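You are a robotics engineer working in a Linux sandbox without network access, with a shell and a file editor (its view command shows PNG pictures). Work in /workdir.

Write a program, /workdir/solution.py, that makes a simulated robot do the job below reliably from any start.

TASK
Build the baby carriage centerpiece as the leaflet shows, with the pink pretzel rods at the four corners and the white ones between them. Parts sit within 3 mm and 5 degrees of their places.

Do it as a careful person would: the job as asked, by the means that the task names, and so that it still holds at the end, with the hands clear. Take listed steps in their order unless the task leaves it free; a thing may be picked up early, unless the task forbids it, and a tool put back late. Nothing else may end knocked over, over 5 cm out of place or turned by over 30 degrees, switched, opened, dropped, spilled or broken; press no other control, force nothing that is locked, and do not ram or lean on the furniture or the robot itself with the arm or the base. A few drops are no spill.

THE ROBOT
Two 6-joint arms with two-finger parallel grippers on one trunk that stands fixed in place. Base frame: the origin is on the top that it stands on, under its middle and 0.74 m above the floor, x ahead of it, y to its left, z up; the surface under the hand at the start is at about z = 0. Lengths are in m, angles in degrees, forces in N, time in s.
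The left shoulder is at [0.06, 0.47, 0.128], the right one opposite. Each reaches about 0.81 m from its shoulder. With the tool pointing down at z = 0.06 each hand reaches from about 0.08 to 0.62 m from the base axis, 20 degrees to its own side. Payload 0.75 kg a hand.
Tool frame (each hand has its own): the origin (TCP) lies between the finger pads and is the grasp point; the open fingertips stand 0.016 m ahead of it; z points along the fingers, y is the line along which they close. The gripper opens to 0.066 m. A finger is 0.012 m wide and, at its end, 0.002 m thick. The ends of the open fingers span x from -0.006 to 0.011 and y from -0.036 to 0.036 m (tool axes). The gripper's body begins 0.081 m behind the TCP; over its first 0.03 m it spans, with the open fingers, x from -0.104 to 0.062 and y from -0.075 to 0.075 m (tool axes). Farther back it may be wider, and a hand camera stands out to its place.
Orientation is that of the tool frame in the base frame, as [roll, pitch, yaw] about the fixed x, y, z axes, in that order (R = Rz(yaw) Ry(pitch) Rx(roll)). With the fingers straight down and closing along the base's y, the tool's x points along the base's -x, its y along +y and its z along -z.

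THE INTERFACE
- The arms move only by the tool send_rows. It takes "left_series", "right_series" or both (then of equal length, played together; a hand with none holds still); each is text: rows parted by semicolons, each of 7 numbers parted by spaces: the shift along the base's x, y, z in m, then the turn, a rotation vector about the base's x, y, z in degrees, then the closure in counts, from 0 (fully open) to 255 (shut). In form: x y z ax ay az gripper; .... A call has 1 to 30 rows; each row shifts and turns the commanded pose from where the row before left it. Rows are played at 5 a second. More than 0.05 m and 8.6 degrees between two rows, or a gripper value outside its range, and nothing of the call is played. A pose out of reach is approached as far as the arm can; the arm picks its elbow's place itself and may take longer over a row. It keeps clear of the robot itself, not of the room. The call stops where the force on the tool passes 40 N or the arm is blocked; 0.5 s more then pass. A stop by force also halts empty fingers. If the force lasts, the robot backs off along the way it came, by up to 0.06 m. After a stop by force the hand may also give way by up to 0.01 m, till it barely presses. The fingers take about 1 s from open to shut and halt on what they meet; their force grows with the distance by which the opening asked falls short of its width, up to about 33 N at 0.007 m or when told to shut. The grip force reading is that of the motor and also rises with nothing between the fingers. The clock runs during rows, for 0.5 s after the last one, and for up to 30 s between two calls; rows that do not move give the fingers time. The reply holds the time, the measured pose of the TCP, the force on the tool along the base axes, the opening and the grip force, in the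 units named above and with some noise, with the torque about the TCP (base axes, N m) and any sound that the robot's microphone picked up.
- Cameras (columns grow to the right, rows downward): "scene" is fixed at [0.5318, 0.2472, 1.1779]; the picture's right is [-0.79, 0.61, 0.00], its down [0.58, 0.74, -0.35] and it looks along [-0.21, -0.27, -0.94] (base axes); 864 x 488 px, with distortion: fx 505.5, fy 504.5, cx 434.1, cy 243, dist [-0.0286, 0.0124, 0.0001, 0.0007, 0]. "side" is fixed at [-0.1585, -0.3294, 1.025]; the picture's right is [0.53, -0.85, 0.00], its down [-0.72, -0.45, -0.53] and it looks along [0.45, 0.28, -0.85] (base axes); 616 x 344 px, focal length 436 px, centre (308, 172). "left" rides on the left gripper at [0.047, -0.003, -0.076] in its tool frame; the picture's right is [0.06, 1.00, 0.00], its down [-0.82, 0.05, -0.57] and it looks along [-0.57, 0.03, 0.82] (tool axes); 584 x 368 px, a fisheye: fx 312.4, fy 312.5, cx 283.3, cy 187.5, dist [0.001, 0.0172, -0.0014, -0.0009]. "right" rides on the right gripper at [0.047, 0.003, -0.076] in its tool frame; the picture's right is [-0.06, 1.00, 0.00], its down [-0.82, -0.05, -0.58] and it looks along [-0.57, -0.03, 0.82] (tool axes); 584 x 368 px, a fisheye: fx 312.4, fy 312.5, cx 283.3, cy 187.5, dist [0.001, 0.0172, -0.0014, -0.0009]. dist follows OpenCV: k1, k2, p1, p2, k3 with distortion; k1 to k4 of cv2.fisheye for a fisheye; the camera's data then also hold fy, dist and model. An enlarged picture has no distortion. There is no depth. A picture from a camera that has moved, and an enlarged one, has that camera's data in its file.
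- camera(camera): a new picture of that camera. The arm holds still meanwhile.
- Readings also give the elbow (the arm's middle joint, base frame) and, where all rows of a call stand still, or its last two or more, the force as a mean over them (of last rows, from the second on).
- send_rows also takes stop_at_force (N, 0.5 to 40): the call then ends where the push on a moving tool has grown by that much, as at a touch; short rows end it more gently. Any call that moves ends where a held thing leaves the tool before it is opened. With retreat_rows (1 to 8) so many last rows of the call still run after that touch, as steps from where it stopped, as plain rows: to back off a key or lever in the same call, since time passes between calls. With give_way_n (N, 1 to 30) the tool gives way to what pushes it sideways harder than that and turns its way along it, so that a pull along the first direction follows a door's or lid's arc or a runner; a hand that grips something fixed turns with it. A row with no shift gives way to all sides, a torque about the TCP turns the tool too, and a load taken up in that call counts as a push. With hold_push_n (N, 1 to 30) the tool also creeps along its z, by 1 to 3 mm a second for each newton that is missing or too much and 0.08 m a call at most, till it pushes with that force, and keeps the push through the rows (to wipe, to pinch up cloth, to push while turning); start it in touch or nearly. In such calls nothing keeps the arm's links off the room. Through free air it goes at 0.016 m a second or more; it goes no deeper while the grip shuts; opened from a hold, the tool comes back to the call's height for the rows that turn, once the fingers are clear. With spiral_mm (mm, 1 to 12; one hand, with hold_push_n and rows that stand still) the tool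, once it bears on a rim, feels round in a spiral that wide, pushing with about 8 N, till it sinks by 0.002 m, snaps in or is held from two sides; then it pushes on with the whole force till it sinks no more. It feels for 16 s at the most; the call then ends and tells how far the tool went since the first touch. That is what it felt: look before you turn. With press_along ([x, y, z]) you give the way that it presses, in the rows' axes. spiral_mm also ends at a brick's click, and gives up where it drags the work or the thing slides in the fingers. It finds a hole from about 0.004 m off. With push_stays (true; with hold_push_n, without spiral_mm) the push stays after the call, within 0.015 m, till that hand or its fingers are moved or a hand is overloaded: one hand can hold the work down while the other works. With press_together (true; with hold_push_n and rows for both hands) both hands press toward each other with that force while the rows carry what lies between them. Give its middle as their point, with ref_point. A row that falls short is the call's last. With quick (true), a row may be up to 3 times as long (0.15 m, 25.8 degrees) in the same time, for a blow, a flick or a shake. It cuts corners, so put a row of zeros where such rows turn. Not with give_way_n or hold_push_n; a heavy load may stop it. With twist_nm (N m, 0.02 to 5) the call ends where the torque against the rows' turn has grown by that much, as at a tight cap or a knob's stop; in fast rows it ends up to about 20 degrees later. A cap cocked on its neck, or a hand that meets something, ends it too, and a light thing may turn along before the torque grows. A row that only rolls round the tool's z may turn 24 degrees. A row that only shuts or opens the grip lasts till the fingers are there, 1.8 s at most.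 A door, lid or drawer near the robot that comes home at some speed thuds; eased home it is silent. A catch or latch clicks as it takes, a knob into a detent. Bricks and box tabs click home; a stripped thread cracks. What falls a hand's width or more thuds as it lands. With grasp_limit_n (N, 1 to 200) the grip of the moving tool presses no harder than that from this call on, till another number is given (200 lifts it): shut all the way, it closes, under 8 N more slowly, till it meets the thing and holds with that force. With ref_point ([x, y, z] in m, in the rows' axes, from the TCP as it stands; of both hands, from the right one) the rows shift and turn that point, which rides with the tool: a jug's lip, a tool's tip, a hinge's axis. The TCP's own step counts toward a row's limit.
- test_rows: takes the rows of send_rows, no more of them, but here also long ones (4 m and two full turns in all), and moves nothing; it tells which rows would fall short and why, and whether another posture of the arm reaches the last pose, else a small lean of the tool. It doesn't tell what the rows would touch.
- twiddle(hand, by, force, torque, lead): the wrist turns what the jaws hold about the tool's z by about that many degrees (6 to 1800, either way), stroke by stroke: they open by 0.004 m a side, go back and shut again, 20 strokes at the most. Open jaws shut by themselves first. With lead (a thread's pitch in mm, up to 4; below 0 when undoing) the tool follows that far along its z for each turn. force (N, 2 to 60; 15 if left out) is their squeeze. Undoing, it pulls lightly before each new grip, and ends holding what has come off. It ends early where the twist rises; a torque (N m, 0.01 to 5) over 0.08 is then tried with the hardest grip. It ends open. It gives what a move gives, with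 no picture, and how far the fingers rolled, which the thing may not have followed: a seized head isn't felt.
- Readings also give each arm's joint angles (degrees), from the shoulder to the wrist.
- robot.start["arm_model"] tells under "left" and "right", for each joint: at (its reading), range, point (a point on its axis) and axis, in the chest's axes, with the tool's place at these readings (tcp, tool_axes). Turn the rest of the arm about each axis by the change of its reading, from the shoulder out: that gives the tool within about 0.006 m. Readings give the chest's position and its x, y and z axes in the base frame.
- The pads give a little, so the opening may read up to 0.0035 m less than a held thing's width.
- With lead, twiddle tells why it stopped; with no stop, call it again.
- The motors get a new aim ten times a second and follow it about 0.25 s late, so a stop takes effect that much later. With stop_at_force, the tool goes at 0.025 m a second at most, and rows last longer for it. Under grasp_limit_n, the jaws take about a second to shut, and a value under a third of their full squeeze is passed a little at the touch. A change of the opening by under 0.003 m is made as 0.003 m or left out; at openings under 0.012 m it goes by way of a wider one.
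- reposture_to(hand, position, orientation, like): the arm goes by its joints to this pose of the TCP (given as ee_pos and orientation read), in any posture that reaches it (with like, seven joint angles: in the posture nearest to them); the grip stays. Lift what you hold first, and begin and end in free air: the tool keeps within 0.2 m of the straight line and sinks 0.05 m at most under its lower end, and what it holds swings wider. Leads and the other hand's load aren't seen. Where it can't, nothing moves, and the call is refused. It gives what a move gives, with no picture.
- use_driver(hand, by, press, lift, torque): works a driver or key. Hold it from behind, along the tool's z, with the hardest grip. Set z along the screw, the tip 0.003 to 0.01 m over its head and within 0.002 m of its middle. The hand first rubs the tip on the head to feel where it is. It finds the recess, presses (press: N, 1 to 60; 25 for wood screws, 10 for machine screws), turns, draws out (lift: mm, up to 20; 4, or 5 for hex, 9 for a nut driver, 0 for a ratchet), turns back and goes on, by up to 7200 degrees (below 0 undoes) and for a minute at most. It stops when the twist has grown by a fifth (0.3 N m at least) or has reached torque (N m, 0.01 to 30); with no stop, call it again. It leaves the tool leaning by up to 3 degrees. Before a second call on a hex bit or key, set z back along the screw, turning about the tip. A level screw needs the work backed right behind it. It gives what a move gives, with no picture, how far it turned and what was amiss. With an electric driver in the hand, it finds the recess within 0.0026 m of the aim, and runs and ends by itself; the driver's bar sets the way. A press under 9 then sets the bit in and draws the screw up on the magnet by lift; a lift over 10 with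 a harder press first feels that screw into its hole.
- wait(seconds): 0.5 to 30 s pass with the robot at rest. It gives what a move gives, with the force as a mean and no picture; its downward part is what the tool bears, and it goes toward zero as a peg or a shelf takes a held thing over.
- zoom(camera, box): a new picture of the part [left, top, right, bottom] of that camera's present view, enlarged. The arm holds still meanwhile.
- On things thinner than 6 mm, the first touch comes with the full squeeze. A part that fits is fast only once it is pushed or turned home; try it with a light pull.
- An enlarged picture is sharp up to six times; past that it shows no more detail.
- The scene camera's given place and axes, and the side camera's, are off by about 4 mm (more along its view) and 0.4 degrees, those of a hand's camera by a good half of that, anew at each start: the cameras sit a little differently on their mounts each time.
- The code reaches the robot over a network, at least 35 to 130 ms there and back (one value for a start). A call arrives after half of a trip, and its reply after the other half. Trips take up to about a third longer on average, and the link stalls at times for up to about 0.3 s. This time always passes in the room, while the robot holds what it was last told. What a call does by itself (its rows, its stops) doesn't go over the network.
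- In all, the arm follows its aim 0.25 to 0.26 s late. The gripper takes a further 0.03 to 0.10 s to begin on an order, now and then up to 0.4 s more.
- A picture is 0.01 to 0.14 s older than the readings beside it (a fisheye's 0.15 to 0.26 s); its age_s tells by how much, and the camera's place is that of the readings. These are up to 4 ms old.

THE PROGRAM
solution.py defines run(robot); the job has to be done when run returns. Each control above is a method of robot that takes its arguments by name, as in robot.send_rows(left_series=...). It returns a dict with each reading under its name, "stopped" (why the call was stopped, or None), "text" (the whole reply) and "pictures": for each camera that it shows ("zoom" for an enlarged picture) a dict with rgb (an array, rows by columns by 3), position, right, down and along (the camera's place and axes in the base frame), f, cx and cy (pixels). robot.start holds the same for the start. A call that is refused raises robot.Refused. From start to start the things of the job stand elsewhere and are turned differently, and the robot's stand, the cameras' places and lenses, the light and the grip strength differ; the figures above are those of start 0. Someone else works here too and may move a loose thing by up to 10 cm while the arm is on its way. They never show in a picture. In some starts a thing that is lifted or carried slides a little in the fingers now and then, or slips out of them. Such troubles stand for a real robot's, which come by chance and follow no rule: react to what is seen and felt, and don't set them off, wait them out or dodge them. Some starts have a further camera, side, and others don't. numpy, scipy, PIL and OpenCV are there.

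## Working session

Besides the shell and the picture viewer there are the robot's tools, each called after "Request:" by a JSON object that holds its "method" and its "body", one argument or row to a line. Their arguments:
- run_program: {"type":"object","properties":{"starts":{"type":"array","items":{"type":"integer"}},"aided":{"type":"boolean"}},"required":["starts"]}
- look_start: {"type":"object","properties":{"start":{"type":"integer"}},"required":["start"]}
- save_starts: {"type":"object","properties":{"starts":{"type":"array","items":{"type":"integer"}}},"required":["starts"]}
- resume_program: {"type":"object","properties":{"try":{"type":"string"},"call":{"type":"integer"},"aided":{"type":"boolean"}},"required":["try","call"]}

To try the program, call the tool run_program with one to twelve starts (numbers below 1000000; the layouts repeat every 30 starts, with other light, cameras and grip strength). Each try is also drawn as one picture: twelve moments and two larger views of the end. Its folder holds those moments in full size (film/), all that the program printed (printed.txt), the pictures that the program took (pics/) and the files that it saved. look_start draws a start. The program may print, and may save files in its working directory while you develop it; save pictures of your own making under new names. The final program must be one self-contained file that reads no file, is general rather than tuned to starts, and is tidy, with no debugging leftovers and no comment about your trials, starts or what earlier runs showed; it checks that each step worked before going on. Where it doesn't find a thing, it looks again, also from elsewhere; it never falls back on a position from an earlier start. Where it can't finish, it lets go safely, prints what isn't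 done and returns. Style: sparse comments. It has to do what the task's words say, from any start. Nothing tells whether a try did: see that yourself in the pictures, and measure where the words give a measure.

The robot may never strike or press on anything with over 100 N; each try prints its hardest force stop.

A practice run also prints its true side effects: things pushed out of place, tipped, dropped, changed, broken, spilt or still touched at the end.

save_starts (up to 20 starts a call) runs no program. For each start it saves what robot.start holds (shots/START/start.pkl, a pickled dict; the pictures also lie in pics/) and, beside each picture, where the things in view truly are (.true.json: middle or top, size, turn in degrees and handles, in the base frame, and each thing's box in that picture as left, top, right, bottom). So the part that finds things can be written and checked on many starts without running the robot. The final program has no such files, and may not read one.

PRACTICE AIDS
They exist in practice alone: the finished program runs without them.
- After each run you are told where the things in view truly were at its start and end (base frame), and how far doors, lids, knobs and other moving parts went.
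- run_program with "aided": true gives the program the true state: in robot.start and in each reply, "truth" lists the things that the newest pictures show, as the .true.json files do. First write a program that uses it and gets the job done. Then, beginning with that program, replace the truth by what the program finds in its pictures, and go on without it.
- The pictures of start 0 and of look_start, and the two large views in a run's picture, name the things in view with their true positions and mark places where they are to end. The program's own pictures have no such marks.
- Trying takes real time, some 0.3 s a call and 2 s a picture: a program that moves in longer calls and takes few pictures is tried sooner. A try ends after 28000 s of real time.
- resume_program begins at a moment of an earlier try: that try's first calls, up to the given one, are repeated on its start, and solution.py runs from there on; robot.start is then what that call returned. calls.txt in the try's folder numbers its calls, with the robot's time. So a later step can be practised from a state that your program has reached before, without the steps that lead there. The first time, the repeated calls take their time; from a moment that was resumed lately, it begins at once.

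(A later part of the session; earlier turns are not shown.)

```bash
cd /workdir && cat src/h_world.py
```

```text
# ---------------------------------------------------------------- looking

ON_TABLE = spread(8, 8, 0.1, 0.03, 0.03, 5)
PER_PICTURE = spread(1.5, 1.5, 1.5, 0.01, 0.01, 0.01)
PARKED = np.array([0, -50, 115, 0, 105, 0]) * DEG


class World:
    """The robot, the things around it and what is known of their poses."""

    def __init__(self, robot):
        self.robot, self.belief, self.things, self.templates = robot, Belief(), [], {}
        self.arms = {side: Arm(robot, self.belief, side) for side in SHOULDER}
        self.cameras = {side: arm.camera for side, arm in self.arms.items()}
        self.lenses = {name: View(pic) for name, pic in robot.start['pictures'].items()}
        self.fixed = [name for name in ('scene', 'side') if name in self.lenses]
        for name in self.fixed:
            stand = Frame(self.belief, None, self.lenses[name].T, spread(4, 4, 7, 0.4, 0.4, 0.4))
            self.cameras[name] = Frame(self.belief, stand, np.eye(4), PER_PICTURE)
        self.kitchen = self.add(UNSEEN_KITCHEN, None, np.eye(4), spread(0, 40, 0, 0, 0, 0))

    def other(self, arm):
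        return next(a for a in self.arms.values() if a is not arm)

    def add(self, kind, parent, local, cov):
        self.things.append(Thing(self.belief, kind, parent, local, cov))
        return self.things[-1]

    def all_of(self, *kinds):
        return [t for t in self.things if t.kind in kinds]

    def masks(self, arm, q=None):
        frames = chain(arm.side, arm.joints if q is None else q)
        links = Shape()
        for a, b, r in ((1, 2, 0.06), (2, 4, 0.042)):
            links.tube(frames[a][:3, 3], frames[b][:3, 3], r, ROBOT, weight=0)
        return [(hand_mask(arm.width), frames[-1]), (links, np.eye(4))]

    def scenery(self, but=()):
        return ([(t.kind.shape, t.T) for t in self.things if t not in but]
                + [m for arm in self.arms.values() for m in self.masks(arm)])

    def hand(self, arm, width=None):
        balls = hand_balls(arm.width if width is None else width)
        return np.r_[balls, carried(arm.held.kind, arm.held.local)] if arm.held else balls

    def room(self, arm, but=(), alone=False):
        other = self.other(arm)
        balls = arm_balls(other.side, other.joints, self.hand(other)) + (0, 0, 0, 0.02)
        return Room([(t.kind, t.T) for t in self.things if t not in but and t is not arm.held], None if alone else balls)

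    def try_travel(self, arm, goal):
        """Takes an arm to a posture if there is a free way; returns whether there was."""
        router, path = Router(arm.side, self.hand(arm), self.room(arm)), []
        corners = router.route(arm.joints, goal)
        if corners is None:
            return False
        for a, b in zip(corners, corners[1:]):
            tight = min(router.free(a), router.free(b)) < 0.018
            line = joint_line(arm.side, a, b, 0.025 if tight else 0.04 if arm.held else 0.05)
            path += line[:-1] + [0.3 * line[-2 % len(line)] + 0.7 * b, b]
        if arm.follow(path):
            raise Failed(f'the {arm.side} arm was stopped on its way')
        return True

    def travel(self, arm, goal):
        if not self.try_travel(arm, goal):
            self.park(self.other(arm))
            if not self.try_travel(arm, goal):
                raise Failed(f'there is no free way for the {arm.side} arm')

    def park(self, arm):
        return np.abs(arm.joints - PARKED).max() < 6 * DEG or self.try_travel(arm, PARKED + arm.offset * (0, 0, 0, 1, 1, 1))

    def park_both(self):
        return all([self.park(arm) for arm in 2 * list(self.arms.values())][2:])

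    def in_sight(self, name, things):
        """The points on some things' edges that a camera should see now; None if there are hardly any."""
        lens = self.lenses[name]
        lens.T = self.cameras[name].T
        points = np.concatenate([apply(t.T, Edges(t.kind.shape, t.T, lens, self.scenery([t]), 6).P) for t in things])
        return points if len(points) > 5 else None

    def picture(self, name, points=None, margin=0.0):
        """A whole picture, or one enlarged to the given points."""
        lens, camera = self.lenses[name], self.cameras[name]
        if name in self.fixed:
            # What the hands have measured never quite agrees with a far camera.
            camera.reset(camera.parent, np.eye(4), PER_PICTURE)
        lens.T = camera.T
        if points is None:
            reply = self.robot.camera(camera=name)
            view = View(reply['pictures'][name])
        else:
            uv = np.clip(lens.pixels(points), 0, lens.size)
            middle = (uv.min(0) + uv.max(0)) / 2
            size = np.ptp(uv, axis=0) + 2 * margin * lens.f / np.linalg.norm(points.mean(0) - lens.T[:3, 3])
            shape = np.ones(2) if name in self.arms else lens.size / lens.size[0]
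            size = shape * np.clip((size / shape).max(), lens.size[0] / 6, (lens.size / shape).min())
            corner = np.clip(middle - size / 2, 0, lens.size - size)
            reply = self.robot.zoom(camera=name, box=np.r_[corner, corner + size].astype(int).tolist())
            view = View(reply['pictures']['zoom'])
        for side, arm in self.arms.items():
            if side == name:
                arm.note(ik(name, view.T @ inv(arm.mount), arm.q))
            elif side + '_ee_pos' in reply:
                arm.read(reply)
        view.name, view.T = name, camera.T
        return view

    def model(self, thing, with_load):
        """A thing's shape, with or without what stands on it, and all that may hide it."""
        load = [t for t in self.things if t is not thing and t.rides_on(thing)] if with_load else []
        shape = Shape().add(thing.kind.shape) if load else thing.kind.shape
        for t in load:
            shape.add(t.kind.shape, inv(thing.T) @ t.T, 0.6)
        return shape, self.scenery([thing] + load)

    def see(self, view, thing, with_load=False, least=0.45):
        """Fits a thing near where it is believed to be and takes the result in; None if it is hardly in view, else its support."""
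        camera, (shape, others) = self.cameras[view.name], self.model(thing, with_load)
        view.T, T = camera.T, thing.T
        cov = 2 * self.belief.doubt(camera, thing) + spread(0.3, 0.3, 0.3, 0.15, 0.15, 0.15)
        e = Edges(shape, T, view, others, step=12)
        if len(e.P) < 4:
            return None
        blur = e.blur(cov)
        starts = [T] + [S for _, S in (shift_search(shape, T, view, min(blur * 1.2, 150), others, 3) if blur > 12 else [])]
        reach = min(blur, max(12, blur * 0.4)) * np.median(e.depth) / view.f
        fit = max((Fit(shape, start, [view], cov, others, reach, T) for start in starts), key=lambda f: f.support * f.count ** 0.2)
        trace('fit', view, thing, fit, shape, others, blur)
        if fit.count >= 10 and fit.support >= least:
            self.belief.observe(camera, thing, fit.info, fit.pull)
            return fit.support
        return 0.0 if fit.count >= 40 else None

    def rethink(self, views, thing, with_load=False, guesses=None, within=1.5 * MM):
        """Searches all the views together for a thing that may have moved unnoticed; returns whether it had."""
        (shape, others), T, play = self.model(thing, with_load), thing.T, thing.play()
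        starts = [(S, within) for S in guesses or ()]
        draws = np.random.default_rng(0).multivariate_normal(np.zeros(6), play, 10)
        for view in views:
            view.T = self.cameras[view.name].T
            e = Edges(shape, T, view, others, step=12)
            if len(e.P) > 8 and not guesses:
                pixels = np.clip(e.blur(play) * 0.6, 12, 100)
                found = cheapest([(-score, S) for d in np.r_[[np.zeros(6)], draws, -draws]
                                  for score, S in shift_search(shape, T @ twist(d), view, pixels, others)], 3)
                starts += [(S, reach) for _, S in found for reach in mm(2, 5)[:len(views)]]
        cov = 2 * self.belief.doubt(self.cameras[views[0].name], thing) + spread(0.3, 0.3, 0.3, 0.15, 0.15, 0.15)
        here = Fit(shape, T, views, cov, others, 1 * MM)
        fits = [Fit(shape, S, views, cov + play, others, reach, S if guesses else T) for S, reach in starts]
        best = max([f for f in fits if f.count > max(0.6 * here.count, 30)], key=lambda f: f.support, default=here)
        trace('rethink', thing.kind.name, len(views), here.support, best.support, untwist(inv(T) @ best.T) / np.r_[[MM] * 3, [DEG] * 3])
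        if best.support < max(0.52, here.support + (0.1 if len(views) > 1 else 0.18)):
            return False
        trace('JUMPED')
        thing.local = thing.local @ inv(T) @ best.T
        thing.loosen(0.1 * play)
        return any([self.see(view, thing, with_load) for view in views])

    def slipped(self, views, thing):
        """Searches for a held thing that has slid and swung between the pads; returns whether it had."""
        pad = thing.parent.T @ pose(PAD)
        down = unit(pad[2, :3] * (-1, 0, -1))
        guesses = [pad @ turn(EY, swung * DEG) @ pose(slid * MM * down) @ inv(pad) @ thing.T
                   for slid in range(0, 40, 9) for swung in range(-36, 37, 12)]
        return any(self.rethink([view], thing, guesses=guesses, within=5 * MM) for view in views[::-1])

    def find(self, view, thing, with_load=False, least=0.45):
        """Like see, but searches more widely where the fit is poor."""
        support = self.see(view, thing, with_load, least)
        return 1.0 if support is not None and support < 0.6 and self.rethink([view], thing, with_load) else support

    def calibrate_mount(self, arm):
        view = self.lenses[arm.side]
        view.T = arm.camera.T
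        shape, cov = finger_outline(arm.width), 2 * self.belief.doubt(arm.camera, arm)
        fit = max((Fit(shape, T, [view], cov, (), 3 * MM, arm.T) for _, T in shift_search(shape, arm.T, view, 24, (), 4)),
                  key=lambda f: f.support)
        if fit.support > 0.4:
            self.belief.observe(arm.camera, arm, fit.info, fit.pull)

    def whole(self, kind):
        """A thing's shape with all that stands on it."""
        shape = Shape().add(kind.shape)
        known = self.all_of(kind) if kind in (CHASSIS, *STOCK) else []
        for base in known:
            for t in self.things:
                if t is not base and t.rides_on(base):
                    shape.add(t.kind.shape, inv(base.T) @ t.T)
        for part, T in () if known else STOCK.get(kind, ()):
            shape.add(part.shape, T)
        return shape

    def locate(self, kind, ground, rests, but=(), was=None):
        """Searches for a kind of thing on the table and checks the likely places in enlarged pictures."""
        shape, name, likely = self.whole(kind), ground.view.name, []
        drift = self.cameras[name].T @ inv(ground.eye)
        for rest in rests:
            template = Template(Shape().add(shape, rest))
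            likely += [(score, drift @ T @ rest, rest) for score, T in ground.search(template, 8)]
        known = [t for t in self.things if t not in but and t is not self.kitchen]
        room, middles = Room([(t.kind, t.T) for t in known if not t.parent]), [apply(t.T, t.kind.middle) for t in known]

        def vacant(T, rest):
            middle = apply(T, kind.middle)
            foot = np.r_[middle[:2], 0.01 if kind.at_rest(rest) else middle[2], 0]
            return room.clearance(foot[None], table=False) > -0.009 and all(np.linalg.norm(middle - m) > 0.02 for m in middles)

        likely = [c for c in sorted(likely, key=lambda c: -c[0]) if vacant(*c[1:])]
        others, best = self.scenery(but), (0.0, None)
        for _ in range(4):
            if not likely or best[0] > 0.75:
                break
            view = self.picture(name, apply(likely[0][1], shape.corners()), 0.025)
            here = [np.linalg.norm(apply(c[1], kind.middle) - apply(likely[0][1], kind.middle)) < 0.04 for c in likely]
            guesses = [c[1:] for c, near in zip(likely, here) if near][:4]
            if kind is HOOD:
                # In glare it looks the same on its open face as on its floor, which is the likelier.
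                guesses += [(T @ HOOD_SWAP, other) for T, rest in guesses if kind.at_rest(rest) for other in kind.rests if other is not rest]
            for T, rest in guesses:
                lean = 0.6 if kind.at_rest(rest) else 6
                cov = moved_cov(spread(4, 4, 5, lean, lean, 4), pose(kind.middle, rest[:3, :3].T) if lean > 1 else inv(rest))
                fit = Fit(shape, T, [view], cov, others, 5 * MM)
                fit = Fit(shape, fit.T, [view], cov, others, 2.5 * MM)
                trace('locate', view, kind, fit, shape, others, 0)
                merit = fit.support - (0 if was is None else 0.02 * gap(was, fit.T)[1]) - 0.1 * (kind is HOOD and T[2, 2] < 0.5)
                if fit.count > 25 and merit > best[0]:
                    best = merit, (fit, rest, view)
            likely = [c for c, near in zip(likely, here) if not near]
        return best

    def settle_on_table(self, thing, fit, rest, view):
        """Takes in a fresh fit of a thing, and that it lies on the table."""
        thing.rest, thing.seat, thing.home = rest, None, False
        thing.reset(None, fit.T, np.eye(6) * 0.02 ** 2)
        self.belief.observe(self.cameras[view.name], thing, fit.info, np.zeros(6))
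        level = thing.T @ inv(rest)
        miss = untwist(inv(thing.T) @ flat(level[0, 3], level[1, 3], yaw_of(level)) @ rest)
        loose = 0.1 if thing.steady else 2.0 if thing.kind.at_rest(rest) else 8.0
        info = np.linalg.inv(moved_cov(spread(1e3, 1e3, loose, loose, loose, 1e3), inv(rest)))
        self.belief.observe(None, thing, info, info @ miss)

    def outlooks(self, low, high):
        """Pictures of a patch of the table: from the fixed cameras, then from the hands at several places."""
        self.park_both()
        for name in self.fixed:
            yield Ground(self.picture(name), low, high)
        xs, ys = (np.linspace(a, b, 2 * int((b - a) / 0.35) + 3)[1::2] for a, b in zip(low, high))
        for focus in [np.array([x, y, 0]) for x in xs for y in ys]:
            for arm in sorted(self.arms.values(), key=lambda a: np.linalg.norm(SHOULDER[a.side] - focus)):
                if not arm.held and self.go_look(arm, focus[None], (0.36, 0.44), 65):
                    yield Ground(self.picture(arm.side), np.maximum(low, focus[:2] - 0.25), np.minimum(high, focus[:2] + 0.25))
                    self.park(arm)
                    break

    def go_look(self, arm, keys, distances, height, room=None, scenery=None, taste=lambda out: 0):
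        """Takes a hand camera to where it sees the key points, best from about the given height in degrees."""
        room, focus = room or self.room(arm), keys.mean(0)
        scenery = scenery or [(t.kind.shape, t.T) for t in self.things]
        options = list(viewpoints(arm.side, arm.mount, focus, distances))
        here = apply(inv(arm.camera.T), focus)
        if unit(here) @ unit((0, -0.3, 1)) > 0.95 and 0.85 * min(distances) < np.linalg.norm(here) < 1.15 * max(distances):
            options.append((-2.0, arm.joints, arm.camera.T[:3, 3]))
        if not options:
            return False
        eyes = np.array([eye for _, _, eye in options])
        hidden = np.mean([cast_all(scenery, key, unit(eyes - key))[0] < np.linalg.norm(eyes - key, axis=1) for key in keys], 0)
        scores = [0.25 * cost + 4 * h + 0.15 * np.abs(q - arm.joints).sum() + taste(unit(eye - focus))
                  + ((np.arcsin(unit(eye - focus)[2]) / DEG - height) / 25) ** 2 for (cost, q, eye), h in zip(options, hidden)]
        hand, tried, arm.closure = self.hand(arm, OPEN), 0, 0
        for k in np.argsort(scores):
            q = options[k][1]
            if room.clearance(arm_balls(arm.side, q, hand)) > 0.025:
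                trace('vantage', arm.side, options[k][2] - focus, 'hidden', float(hidden[k]), 'score', float(scores[k]))
                tried += 1
                if options[k][0] < 0 or self.try_travel(arm, q):
                    return True
                if tried > 3:
                    break
        return False

    def glances(self, thing, standing=True, targets=None):
        """Enlarged pictures of a thing, or of some things on it: from the cameras as they stand, then from new places."""
        def outline():
            return np.concatenate([apply(t.T, t.kind.points) for t in targets])

        targets = targets or [thing]
        shown = {name: len(points) for name in self.cameras if standing and (points := self.in_sight(name, targets)) is not None}
        for name in sorted(shown, key=lambda n: -shown[n]):
            yield self.picture(name, outline(), 0.035)
        middle = (outline().min(0) + outline().max(0)) / 2
        keys, used = (middle + outline()[::len(outline()) // 6]) / 2, []
        for arm in 2 * sorted(self.arms.values(), key=lambda a: np.linalg.norm(SHOULDER[a.side] - middle)):
            scenery = [(t.kind.shape, t.T) for t in self.things if t not in targets] + self.masks(self.other(arm))
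            if not arm.held and self.go_look(arm, keys, (0.2, 0.26, 0.32), 45, None, scenery,
                                             lambda out: 6 * sum(max(out @ u - 0.7, 0) for u in used)):
                used.append(unit(arm.camera.T[:3, 3] - middle))
                yield self.picture(arm.side, outline(), 0.035)

    def confirm(self, thing):
        thing.loosen(thing.play())
        return any(self.see(view, thing.root, True) and self.see(view, thing, least=0.53) for view in self.glances(thing))

    def redness(self, view, rod):
        view.T = self.cameras[view.name].T
        eye = view.T[:3, 3]
        spots = apply(rod.T, np.random.default_rng(0).uniform((-3, -3, 55), (3, 3, 125), (400, 3)) * MM)
        rays, uv = unit(spots - eye), view.pixels(spots)
        bare = cast_all(self.scenery([rod]), eye, rays)[0] > np.linalg.norm(spots - eye, axis=1)
        rgb = sample(view.rgb, uv)[bare & view.inside(uv)] + 8.0
        rgb = rgb[rgb.max(1) < 258]
        return np.median(np.log(rgb[:, 0] / rgb[:, 1])) if len(rgb) > 50 else np.nan

    def sort_rods(self):
        """Tells the four pink rods from the four white ones by how they compare within each picture."""
        rods, rack, votes = self.all_of(WHITE_ROD), self.all_of(ROD_RACK)[0], np.zeros(8)
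        for view in self.glances(rack, targets=rods):
            if not self.find(view, rack, True):
                continue
            red = np.array([self.redness(view, rod) for rod in rods])
            trace('redness', view.name, red)
            if np.isfinite(red).sum() > 4:
                low, high = np.nanmin(red), np.nanmax(red)
                votes += np.nan_to_num((red - (low + high) / 2) / max(high - low, 0.2))
            if np.ptp(np.sort(votes)[3:5]) > 1:
                break
        trace('votes', votes)
        if np.ptp(np.sort(votes)[3:5]) < 0.4:
            raise Missing(rack)
        for k in np.argsort(votes)[4:]:
            rods[k].kind = PINK_ROD

    def survey_kitchen(self, view):
        """Measures how the table, and with it the wall and the counter, stand to the robot."""
        (shape, others), camera = self.model(self.kitchen, False), self.cameras[view.name]
        view.T = camera.T
        fits = [Fit(shape, shift(y=y), [view], spread(0.1, 5, 7, 0.4, 0.4, 0.4), others, 8 * MM) for y in np.arange(-0.035, 0.07, 0.01)]
        best = max(fits, key=lambda f: f.support * f.count ** 0.2)
        trace('kitchen', view.name, best.T[1, 3] / MM, best.support, best.count, np.array([f.support for f in fits]))
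        if best.support > 0.65 and best.count > 40:
            self.kitchen.kind, self.kitchen.local = KITCHEN, shift(y=best.T[1, 3])
            self.belief.observe(camera, self.kitchen, np.diag([0, (4 * MM) ** -2, 0, 0, 0, 0]), np.zeros(6))

    def survey(self):
        missing = [LEAFLET, CHASSIS, PANEL_RACK, ROD_RACK, DECK, HOOD, HANDLE]
        for count, ground in enumerate(self.outlooks((0, -0.62), (0.78, 0.55))):
            for kind in list(missing):
                support, found = self.locate(kind, ground, kind.rests)
                trace('survey', ground.view.name, kind.name, round(support, 2))
                if support < (0.55 if count + 1 < len(self.fixed) else 0.47):
                    continue
                thing = self.add(kind, None, found[0].T, ON_TABLE)
                for part, T in STOCK.get(kind, ()):
                    self.add(part, thing, T, spread(0.6, 0.6, 0.3, 2, 2, 1))
                self.settle_on_table(thing, *found)
                missing.remove(kind)
            if self.kitchen.kind is UNSEEN_KITCHEN and ground.view.name in self.fixed:
                self.survey_kitchen(ground.view)
            if not missing:
                return
        raise Failed('not found: ' + ', '.join(kind.name for kind in missing))

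    def perches(self, thing):
        """Poses in which a thing that fell may have come to lie: leaning on something, or on top of it."""
        kind = thing.kind
        leaning = [turn(axis, a * DEG) @ kind.rests[0] for axis in (EX, -EX, EY, -EY)[:1 if kind is WHEEL else 4] for a in (15, 32, 50, 70, 88)]
        tops = {round(t.T[2, 3] + t.kind.boxes[0, 2, 1], 3) for t in self.all_of(CHASSIS, DECK, *STOCK) if gap(t.T, thing.T)[0] < 0.25}
        return ([shift(z=-Shape().add(kind.shape, R).corners()[:, 2].min()) @ R for R in leaning]
                + [shift(z=z) @ kind.rests[0] for z in tops])

    def refind(self, thing):
        """Finds a thing that was moved on the table, or fell."""
        load, was, kind = [t for t in self.things if t.rides_on(thing)], thing.T, thing.kind
        middle, bulky, best = apply(was, kind.middle)[:2], kind in (CHASSIS, *STOCK), (0.47, None)
        patches = [(np.maximum(middle - reach, (-0.1, -0.62)), np.minimum(middle + reach, (0.75, 0.62)))
                   for reach in ((0.16, 0.34) if thing.setbacks < 3 else (0.34, 1.0)[thing.setbacks % 2:])]
        for ground in (ground for patch in patches for ground in self.outlooks(*patch)):
            sightings = [best, self.locate(kind, ground, kind.rests, load, was)]
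            if sightings[1][0] < 0.6 and not bulky:
                sightings.append(self.locate(kind, ground, self.perches(thing), load))
            best = max(sightings, key=lambda sighting: sighting[0])
            trace('refind', ground.view.name, kind.name, np.array([s[0] for s in sightings]))
            if best[0] > (0.47 if bulky else 0.6):
                break
        if not best[1]:
            raise Failed(f'the {kind.name} cannot be found')
        self.settle_on_table(thing, *best[1])
        trace('moved by', untwist(inv(was) @ thing.T) / np.r_[[MM] * 3, [DEG] * 3])

    def census(self):
        """Checks with the fixed cameras that nothing on the table was moved."""
        for thing in [t for t in self.things if not t.parent and t.kind not in FIXTURES]:
            views = (self.picture(name, apply(thing.T, self.whole(thing.kind).corners()), 0.02)
                     for name in self.fixed if self.in_sight(name, [thing]) is not None)
            seen = []
            if not any(seen.append(self.find(view, thing, True)) or seen[-1] for view in views) and 0 in seen:
                trace('census', thing.kind.name, seen)
                raise Missing(thing)
```

```bash
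cd /workdir && cat src/i_job.py | head -400
```

```text
# ---------------------------------------------------------------- choosing grasps and places

STATION = flat(0.24, 0.0, 45 * DEG)
BACK = shift(z=-0.05)
HOPELESS = 12


def stance(side, poses, width, room):
    """The cost of a few tool poses, for their postures and their room."""
    postures = [ik(side, T) for T in poses]
    cost = max(map(posture_cost, postures))
    if cost > 6:
        return np.inf
    hand = hand_balls(min(width, OPEN))
    least = min(room.clearance(arm_balls(side, q, hand), 0.01) for q in postures)
    return np.inf if least < -0.002 else cost + (max(0.007 - least, 0) / 0.004) ** 2


def differ(A, B):
    """Whether a plan made for one pose no longer serves for the other."""
    distance, angle = gap(A, B)
    return distance > 0.015 or angle > 10 * DEG


class Plan:
    """A way to take a thing to a seat; placed is the thing's final pose on the seat's base."""

    def __init__(self, cost, arm, thing, grasp, seat, base, placed):
        self.cost, self.arm, self.thing, self.grasp, self.seat, self.base, self.placed = cost, arm, thing, grasp, seat, base, placed
        self.watched_from, self.pecks, self.lead = [], 0, np.zeros(3)

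    def goal(self, height, aside=0.0):
        """The tool pose that holds the thing so far out of its seat."""
        return self.base.T @ pose(self.seat.way * height + aside) @ self.placed @ inv(self.thing.local)

    def offsets(self):
        tips = self.thing.kind.tips
        return apply(inv(self.base.T) @ self.thing.T, tips) - apply(self.placed, tips)

    def misfit(self, aside=0.0):
        """How far the thing's highest tip is out of the seat, and how far any is aside."""
        d = self.offsets() - aside
        return (d @ self.seat.way).max(), np.linalg.norm(np.cross(d, self.seat.way), axis=1).max()

    def allow_for(self, meant):
        """Leads the next push against the side to which this one has strayed."""
        miss, most = self.offsets().mean(0) - meant, (1.5 if self.thing.kind is WHEEL else 4) * MM
        self.lead = np.clip(self.lead - 0.5 * np.clip(miss - self.seat.way * (miss @ self.seat.way), -3 * MM, 3 * MM), -most, most)


class Planner(World):
    def __init__(self, robot):
        super().__init__(robot)
        self.chance, self.unchecked, self.balks, self.shoves = np.random.default_rng(0), [], [], 0

    @property
    def chassis(self):
        return self.all_of(CHASSIS)[0]

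    @property
    def carriage(self):
        return [t for t in self.things if t.rides_on(self.chassis)]

    def free(self, seats):
        return [s for s in seats if not any(t.seat is s and t.home for t in self.things)]

    def loose(self, kind):
        """The parts of a kind to choose from: one that is in a hand or out of true comes first."""
        things = [t for t in self.all_of(kind) if not t.home]
        return [t for t in things if isinstance(t.parent, Arm)] or [t for t in things if t.seat][:1] or things

    def way_out(self, thing):
        return thing.parent.T[:3, :3] @ thing.seat.way * (thing.seat.stroke + 0.016) if thing.seat else 0.04 * EZ

    def pick_cost(self, arm, thing, grasp, T, room):
        if np.linalg.norm(T[:3, 3] - SHOULDER[arm.side]) > 0.8:
            return np.inf
        T = T @ grasp.T
        return 0.6 * stance(arm.side, [T, T @ BACK, pose(self.way_out(thing)) @ T], grasp.opening, room)

    def picks(self, things, but=()):
        """Each way to take one of the things: its cost, the arm, the thing and the grasp."""
        kind, found = things[0].kind, []
        if isinstance(arm := things[0].parent, Arm):
            return [(0.0, arm, arm.held, Grasp(inv(arm.held.local), arm.width + 0.001, 0))]
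        for grasps in (kind.grasps, kind.spare):
            for thing, arm in [(t, a) for t in things for a in self.arms.values() if not a.held]:
                room = self.room(arm, [thing, *but], alone=True)
                found += [(g.cost + 1.5 * thing.shunned.count(g) + self.pick_cost(arm, thing, g, thing.T, room), arm, thing, g)
                          for g in grasps]
            if any(cost < 2 for cost, *_ in found):
                break
        return cheapest(found, None)

    def plan(self, picks, seats, moved=np.eye(4), earlier=()):
        """The cheapest plan with one of the picks, were the carriage moved by the given transform and the earlier steps done."""
        best, known, things = None, {}, {thing for _, _, thing, _ in picks}
        room = Room([(t.kind, moved @ t.T if t.rides_on(self.chassis) else t.T) for t in self.things if t not in things]
                    + [(kind, moved @ self.all_of(s.base)[0].T @ s.T) for kind, filled in earlier for s in filled])
        for cost, arm, thing, grasp in picks:
            if best and cost > best.cost:
                break
            for seat in [s for s in seats if all(t is thing or t.seat is not s for t in self.things)]:
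                base = self.all_of(seat.base)[0]
                B = moved @ base.T
                balked = 2.5 * sum(a is arm and s is seat and not differ(was, B) for a, s, was in self.balks)
                near, far = (pose(B[:3, :3] @ seat.way * (seat.stroke + h)) for h in (0.018, seat.headroom))
                for turned in thing.kind.turns + ([turn(EZ, np.pi)] if thing.kind is DECK else []):
                    T = B @ seat.T @ turned @ grasp.T
                    key = arm.side, (T.round(3) + 0.0).tobytes()
                    if key not in known:
                        known[key] = balked + stance(arm.side, [T, T @ BACK, near @ T], grasp.width + 0.009, room)
                        if seat.headroom and known[key] < np.inf:
                            known[key] += 0.25 * stance(arm.side, [far @ T], grasp.width, room)
                    total = cost + known[key] + (thing.kind is DECK and gap(B @ turned, STATION)[1] > np.pi / 2)
                    if total < (best.cost if best else np.inf):
                        best = Plan(total, arm, thing, grasp, seat, base, seat.T @ turned)
        return best

    def touch_up(self, picks):
        """A plan for a part that is in its seat but out of true, unless it had better be drawn out first."""
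        thing = picks[0][2]
        if not thing.seat or thing.setbacks % 3 == 0:
            return None
        room, T = Room([(t.kind, t.T) for t in self.things if t is not thing]), thing.parent.T @ thing.placed
        for cost, arm, grasp in cheapest((cost + stance(arm.side, [T @ g.T, T @ g.T @ BACK], g.width + 0.009, room), arm, g)
                                         for cost, arm, _, g in picks):
            plan = Plan(cost, arm, thing, grasp, thing.seat, thing.parent, thing.placed)
            out, aside = plan.misfit()
            trace('touch up', thing.kind.name, float(cost), out / MM, aside / MM)
            return plan if cost < 10 and out < thing.seat.stroke - 0.004 and aside < 3 * MM else None

    def spots(self, thing, rest):
        """Poses for a thing on free parts of the table, the roomiest first."""
        room, chosen = Room([(t.kind, t.T) for t in self.things if t is not thing]), []
        places = [(room.clearance(np.array([[x, y, 0.015, 0]]), 0.14, False), x, y)
                  for x in np.arange(0.1, 0.47, 0.02) for y in np.arange(-0.44, 0.45, 0.02)]
        for free, x, y in sorted(places, reverse=True):
            if free > 0.04 and all(np.hypot(x - u, y - v) > 0.055 for u, v in chosen):
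                chosen.append((x, y))
        poses = [flat(x, y, yaw) @ pose(-apply(rest, thing.kind.middle) * (1, 1, 0)) @ rest
                 for x, y in chosen for yaw in np.arange(0, 360, 30) * DEG]
        return [T for T in poses if room.clearance(carried(thing.kind, T), table=False) > 0.015]

    def detour(self, thing, seats):
        """The cost, the arm, the grasp and a spot for laying a thing down where it is handier for its seat."""
        holds = self.picks([thing])[:8]
        onward = [self.plan([(g.cost, arm, thing, g)], seats) for arm in self.arms.values() for g in thing.kind.from_above]
        onward = cheapest([(p.cost, p.arm, thing, p.grasp) for p in onward if p], 16)
        room, found = Room([(t.kind, t.T) for t in self.things if t is not thing]), []
        for T in self.spots(thing, thing.kind.rests[0]):
            first = cheapest((0.3 * cost + self.pick_cost(arm, thing, g, T, room), arm, g) for cost, arm, _, g in holds)
            for there, arm, grasp in first:
                far = 2 * gap(thing.T, T)[0] + 0.1 * gap(thing.T, T)[1]
                found += [(there + far + cost + self.pick_cost(a, thing, g, T, room), arm, grasp, T) for cost, a, _, g in onward]
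        return cheapest(found)

    def stations(self):
        """Poses of the carriage with room to turn, the handiest for both arms first."""
        room = Room([(t.kind, t.T) for t in self.things if t not in self.carriage and not isinstance(t.parent, Arm)])
        spots = []
        for x in np.arange(0.18, 0.4, 0.01):
            for y in np.arange(-0.12, 0.13, 0.01):
                free = room.clearance(np.array([[x, y, 0.02, 0.107]]), table=False)
                spots.append((np.hypot(x - STATION[0, 3], 2 * (y - STATION[1, 3])) + 6 * max(0.012 - free, 0), x, y))
        chosen = []
        for cost, x, y in sorted(spots):
            if all(np.hypot(x - u, y - v) > 0.035 for _, u, v in chosen) and len(chosen) < 10:
                chosen.append((cost, x, y))
        poses = [(cost + abs(a) * 0.0015, flat(x, y, yaw_of(STATION) + a * DEG + half)) for cost, x, y in chosen
                 for a in (0, 18, -18, 36, -36) for half in (0, np.pi)]
        return [T for _, T in sorted(poses, key=lambda p: p[0] + 0.005 * gap(p[1], self.chassis.T)[1])]

    def tracks(self, goal):
        """Free ways on the table from the carriage's pose to another."""
        carriage, start = self.carriage, self.chassis.T
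        room = Room([(t.kind, t.T) for t in self.things if t not in carriage and not isinstance(t.parent, Arm)])
        body = np.concatenate([carried(t.kind, inv(start) @ t.T) for t in carriage])
        need = min(0.006, room.clearance(np.c_[apply(start, body[:, :3]), body[:, 3]], table=False) - 0.001)
        way, short = goal[:2, 3] - start[:2, 3], wrap(yaw_of(goal) - yaw_of(start))
        s = np.linspace(0, 1, int((np.linalg.norm(way) + 0.1 * abs(short)) / 0.007) + 3)
        early, late = np.clip(2 * s, 0, 1), np.clip(2 * s - 1, 0, 1)
        for angle in (short, short - np.sign(short) * 2 * np.pi)[:2 if abs(short) > 2.4 else 1]:
            for gone, turned in ((s, s), (early, late), (late, early)):
                track = [flat(*(start[:2, 3] + g * way), yaw_of(start) + t * angle) for g, t in zip(gone, turned)]
                if all(room.clearance(np.c_[apply(T, body[:, :3]), body[:, 3]], table=False) > need for T in track):
                    yield track

    def shove_plan(self, goal):
        """An arm, a part of the carriage, a grasp and a track by which to slide the carriage to a pose."""
        chassis, carriage = self.chassis, self.carriage
        handles = [t for t in carriage if t is chassis or t.home and t.kind in (LONG_PANEL, DECK, HOOD)]
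        outside = Room([(t.kind, t.T) for t in self.things if t not in carriage and not isinstance(t.parent, Arm)])
        for track in self.tracks(goal):
            best = (np.inf,)
            for arm in [a for a in self.arms.values() if not a.held]:
                for thing in handles:
                    room = self.room(arm, [thing], alone=True)
                    for grasp in thing.kind.grasps:
                        held = inv(chassis.T) @ thing.T @ grasp.T
                        postures = [ik(arm.side, T @ held) for T in track]
                        cost = 2 * grasp.cost + thing.shunned.count(grasp) + max(map(posture_cost, postures))
                        if cost < best[0] and np.abs(np.diff(postures, axis=0)).max() < 1:
                            cost += stance(arm.side, [track[0] @ held, track[0] @ held @ BACK], grasp.opening, room)
                            cost += stance(arm.side, [T @ held for T in track[::3]] + [goal @ held @ BACK], grasp.opening, outside)
                            if cost < best[0]:
                                best = cost, arm, thing, grasp, track
            if best[0] < 8:
                return best[1:]

    def prospects(self, kind, seats, earlier):
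        """A function that tells what each seat would cost, beyond the easiest pick, were the carriage at another pose."""
        things = self.loose(kind)
        thing, picks = things[0], self.picks(things, self.carriage)
        if thing.seat:
            seats, picks = [thing.seat], cheapest([(g.cost, arm, thing, g) for arm in self.arms.values() for g in kind.grasps], None)
        ease, _, thing, _ = picks[0] if picks else (0, None, thing, None)
        picks = [p for p in picks if p[2] is thing][:None if thing.seat else 80]

        def costs(T):
            moved, left = T @ inv(self.chassis.T), picks
            if not thing.seat and not isinstance(thing.parent, Arm) and gap(T, thing.T)[0] < 0.4:
                room = Room([(t.kind, moved @ t.T) for t in self.carriage])
                left = [(max(cost, g.cost + self.pick_cost(arm, thing, g, thing.T, room)), arm, thing, g) for cost, arm, _, g in picks]
            for cost, arm, _, _ in cheapest(left if not thing.parent else []):
                left = left + [(cost + 2.5 + g.cost, arm, thing, g) for g in kind.from_above]
            plans = [self.plan(cheapest(left, None), [seat], moved, earlier) for seat in seats]
            found = sorted(min(p.cost - ease, HOPELESS) if p else HOPELESS for p in plans)
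            return found[:len(things)]
        return costs

    def better_station(self, steps, urgent):
        """A shove to where the arms best reach the parts and free seats of these steps, if one is called for."""
        prospects = [self.prospects(*step, steps[:k]) for k, step in enumerate(steps)]

        def costs(T):
            found = [prospect(T) for prospect in prospects]
            return sum(found, found[0] if steps[0][0] is WHEEL else [])

        now, options, wheels = costs(self.chassis.T), [], sum(bool(t.seat) for t in self.all_of(WHEEL))
        if max(now) < 1.7:
            return None
        for T in self.stations()[:70]:
            if urgent and prospects[0](T)[0] > now[0] - 1:
                continue
            # Wheels creep along their axles while the carriage slides.
            there, jolts = costs(T), wheels * (0.25 + np.dot(gap(T, self.chassis.T), (3, 0.2)))
            if urgent or sum(there) + jolts < sum(now) - 1.5:
                options.append((sum(there) + jolts + 0.02 * len(options), T))
                if max(there) < 1.2 and wheels < 4 and self.shove_plan(T):
                    break
        for _, T in cheapest(options, None):
            if shove := self.shove_plan(T):
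                trace('shove', T[:2, 3], yaw_of(T) / DEG, shove[0].side, shove[1].kind.name, np.array(now), np.array(costs(T)))
                return shove


# ---------------------------------------------------------------- handling the parts

class Builder(Planner):
    def go(self, arm, T):
        q = ik(arm.side, T)
        if q is None:
            raise Failed(f'a pose is out of the {arm.side} arm\'s reach')
        self.travel(arm, q)

    def make_way(self, arm, T, margin=0.035):
        """Parks the other arm if it is near this one's work."""
        other = self.other(arm)
        balls = Room([], arm_balls(other.side, other.joints, self.hand(other)))
        postures = [q for q in (ik(arm.side, T), ik(arm.side, T @ BACK)) if q is not None]
        if any(balls.clearance(arm_balls(arm.side, q, self.hand(arm)), 0.06, False) < margin for q in postures):
            self.park(other)

    def surround(self, arm, thing, grasp):
        """Steers the open fingers round a thing."""
        root, was = thing.root, thing.T
        thing.shunned.append(grasp)
        self.make_way(arm, was @ grasp.T)
        arm.set_opening(grasp.opening)
        self.go(arm, shift(z=0.02) @ was @ grasp.T @ BACK)
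        least = 0.33 if thing.setbacks else 0.45
        if self.find(self.picture(arm.side), root, True, least) == 0:
            if not self.find(self.picture(arm.side, apply(root.T, root.kind.points), 0.02), root, True, least):
                raise Missing(root)
        try:
            for back in (0.045, 0.022):
                if differ(was, thing.T):
                    raise Failed(f'the {thing.kind.name} lies differently than was thought')
                arm.settle(thing.T @ grasp.T @ shift(z=-back), 2 * MM)
                view = self.picture(arm.side, self.in_sight(arm.side, [thing]), 0.035)
                if root is not thing:
                    self.see(view, root, True, least)
                seen = self.find(view, thing, False, least)
                trace('close in', thing.kind.name, seen, untwist(inv(thing.T @ grasp.T) @ arm.T) / np.r_[[MM] * 3, [DEG] * 3])
                if seen == 0:
                    raise Missing(thing)
            arm.settle(thing.T @ grasp.T @ shift(z=-0.012), 1 * MM)
            arm.settle(thing.T @ grasp.T, 1.2 * MM)
        except Failed:
            left = 0.05 + (inv(was @ grasp.T) @ arm.T)[2, 3]
            if left > 0.01:
                arm.glide(arm.T @ shift(z=-left))
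            raise

    def close_in(self, arm, thing, grasp):
        self.surround(arm, thing, grasp)
        width = arm.shut(thing.kind.squeeze)
        trace('gripped', thing.kind.name, width / MM, untwist(inv(thing.T @ grasp.T) @ arm.T) / np.r_[[MM] * 3, [DEG] * 3])
        if not max(grasp.width - 0.005, 0.0012) < width < grasp.width + 0.004:
            self.let_go(arm, grasp.opening, arm.T)
            raise Missing(thing)
        thing.shunned.remove(grasp)

    def let_go(self, arm, opening, centred):
        arm.held = None
        arm.open(opening)
        aside = (inv(arm.T) @ centred)[1, 3]
        if abs(aside) > 1.2 * MM:
            arm.glide(arm.T @ shift(y=aside), free=False)
        arm.glide(centred @ BACK, step=0.008, free=False)

    def grip(self, arm, thing, grasp):
        self.close_in(arm, thing, grasp)
        if thing.parent:
            thing.root.loosen(spread(1, 1, 0, 0, 0, 0.5))
        local = twist(untwist(inv(arm.T) @ thing.T @ grasp.T) * (1, 0, 1, 0, 1, 0)) @ inv(grasp.T)
        thing.origin, thing.seat, arm.held = (thing.parent, thing.local, thing.seat), None, thing
        thing.reset(arm, local, moved_cov(spread(1.2, 0.25, 1.2, 0.8, 2, 0.8), inv(local)))

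    def take(self, arm, thing, grasp):
        away = self.way_out(thing)
        self.grip(arm, thing, grasp)
        arm.glide(pose(away) @ arm.T, step=0.006, free=False)
        trace('lifted', arm.width / MM)

    def lay_down(self, arm, T):
        thing = arm.held
        self.make_way(arm, T @ inv(thing.local))
        self.go(arm, shift(z=0.04) @ T @ inv(thing.local))
        self.slacken(thing)
        self.find(self.picture(arm.side), thing)
        arm.settle(shift(z=0.012) @ T @ inv(thing.local), 2 * MM)
        arm.glide(shift(z=-0.001) @ T @ inv(thing.local), step=0.004, free=False)
        thing.rest = thing.kind.rests[0]
        thing.reset(None, T, 0 * ON_TABLE)
        thing.loosen(0.3 * thing.play())
        self.let_go(arm, arm.width + 0.014, arm.T)

    def set_aside(self, arm):
        """Lays what a hand holds on a free spot: lying if the hand allows it, else as it hangs."""
        thing, room, hanging = arm.held, self.room(arm, alone=True), pose(R=arm.held.T[:3, :3])
        for rest in (thing.kind.rests[0], shift(z=-apply(hanging, thing.kind.points)[:, 2].min()) @ hanging):
            ways = [(stance(arm.side, [T @ inv(thing.local), shift(z=0.04) @ T @ inv(thing.local)], arm.width + 0.014, room), T)
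                    for T in self.spots(thing, rest)]
            for _, T in cheapest(ways):
                return self.lay_down(arm, T)

    def slacken(self, thing):
        """Allows for a held part's having slid in the fingers and pushed the carriage."""
        thing.loosen(0.08 * thing.play())
        self.chassis.loosen(spread(1, 1, 0, 0, 0, 0.5) * (4 if thing.kind is WHEEL else 0.1))

    def doubt(self, base, thing, points):
        cov = self.belief.doubt(base, thing)
        return max(np.sqrt(np.linalg.eigvalsh(moved_cov(cov, pose(-p))[:3, :3])[-1]) for p in points)

    def see_carriage(self, view, base):
        """Fits what a part's place is measured from; returns the best support."""
        if base.kind is CHASSIS and self.all_of(DECK)[0].home:
            return self.see(view, base, True) or 0
        return max([self.see(view, t) or 0 for t in dict.fromkeys((base.root, base))])

    def picture_of(self, plan, name, margin):
        """A picture of a held part at its seat, if this camera sees the part."""
        base, thing, own = plan.base, plan.thing, name == plan.arm.side
        points = self.in_sight(name, [base, thing] if own else [thing])
        if points is not None:
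            mouths = apply(base.T @ pose(plan.seat.way * plan.seat.stroke) @ plan.placed, thing.kind.tips)
            return self.picture(name, points, 0.008) if own else self.picture(name, np.r_[mouths, apply(thing.T, thing.kind.points)], margin)

    def watch(self, plan, sure, wide=False, pushed=0.0):
        """Looks at the held part and its seat, from both hands and then from elsewhere, until its tips are known so well."""
        def see_base(view):
            return (self.see(view, base.root, True) or 0) if wide else self.see_carriage(view, base)

        def known(within):
            return max(there) > 0 and max(held) > 0 and self.doubt(base, thing, thing.kind.tips) < within

        base, thing, observer, margin = plan.base, plan.thing, self.other(plan.arm), 0.06 if wide else 0.02
        views = [view for arm in (observer, plan.arm) if (view := self.picture_of(plan, arm.side, margin))]
        there, held = [0] + [see_base(view) for view in views], [0]
        if views:
            if max(there) < 0.55 and self.rethink(views, base.root, True):
                there.append(1)
            if pushed and thing.kind is not WHEEL:
                way = base.T[:3, :3] @ plan.seat.way
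                self.rethink(views, thing, guesses=[pose(way * slid) @ thing.T for slid in np.arange(0.003, min(pushed, 0.024) + 0.003, 0.003)])
```

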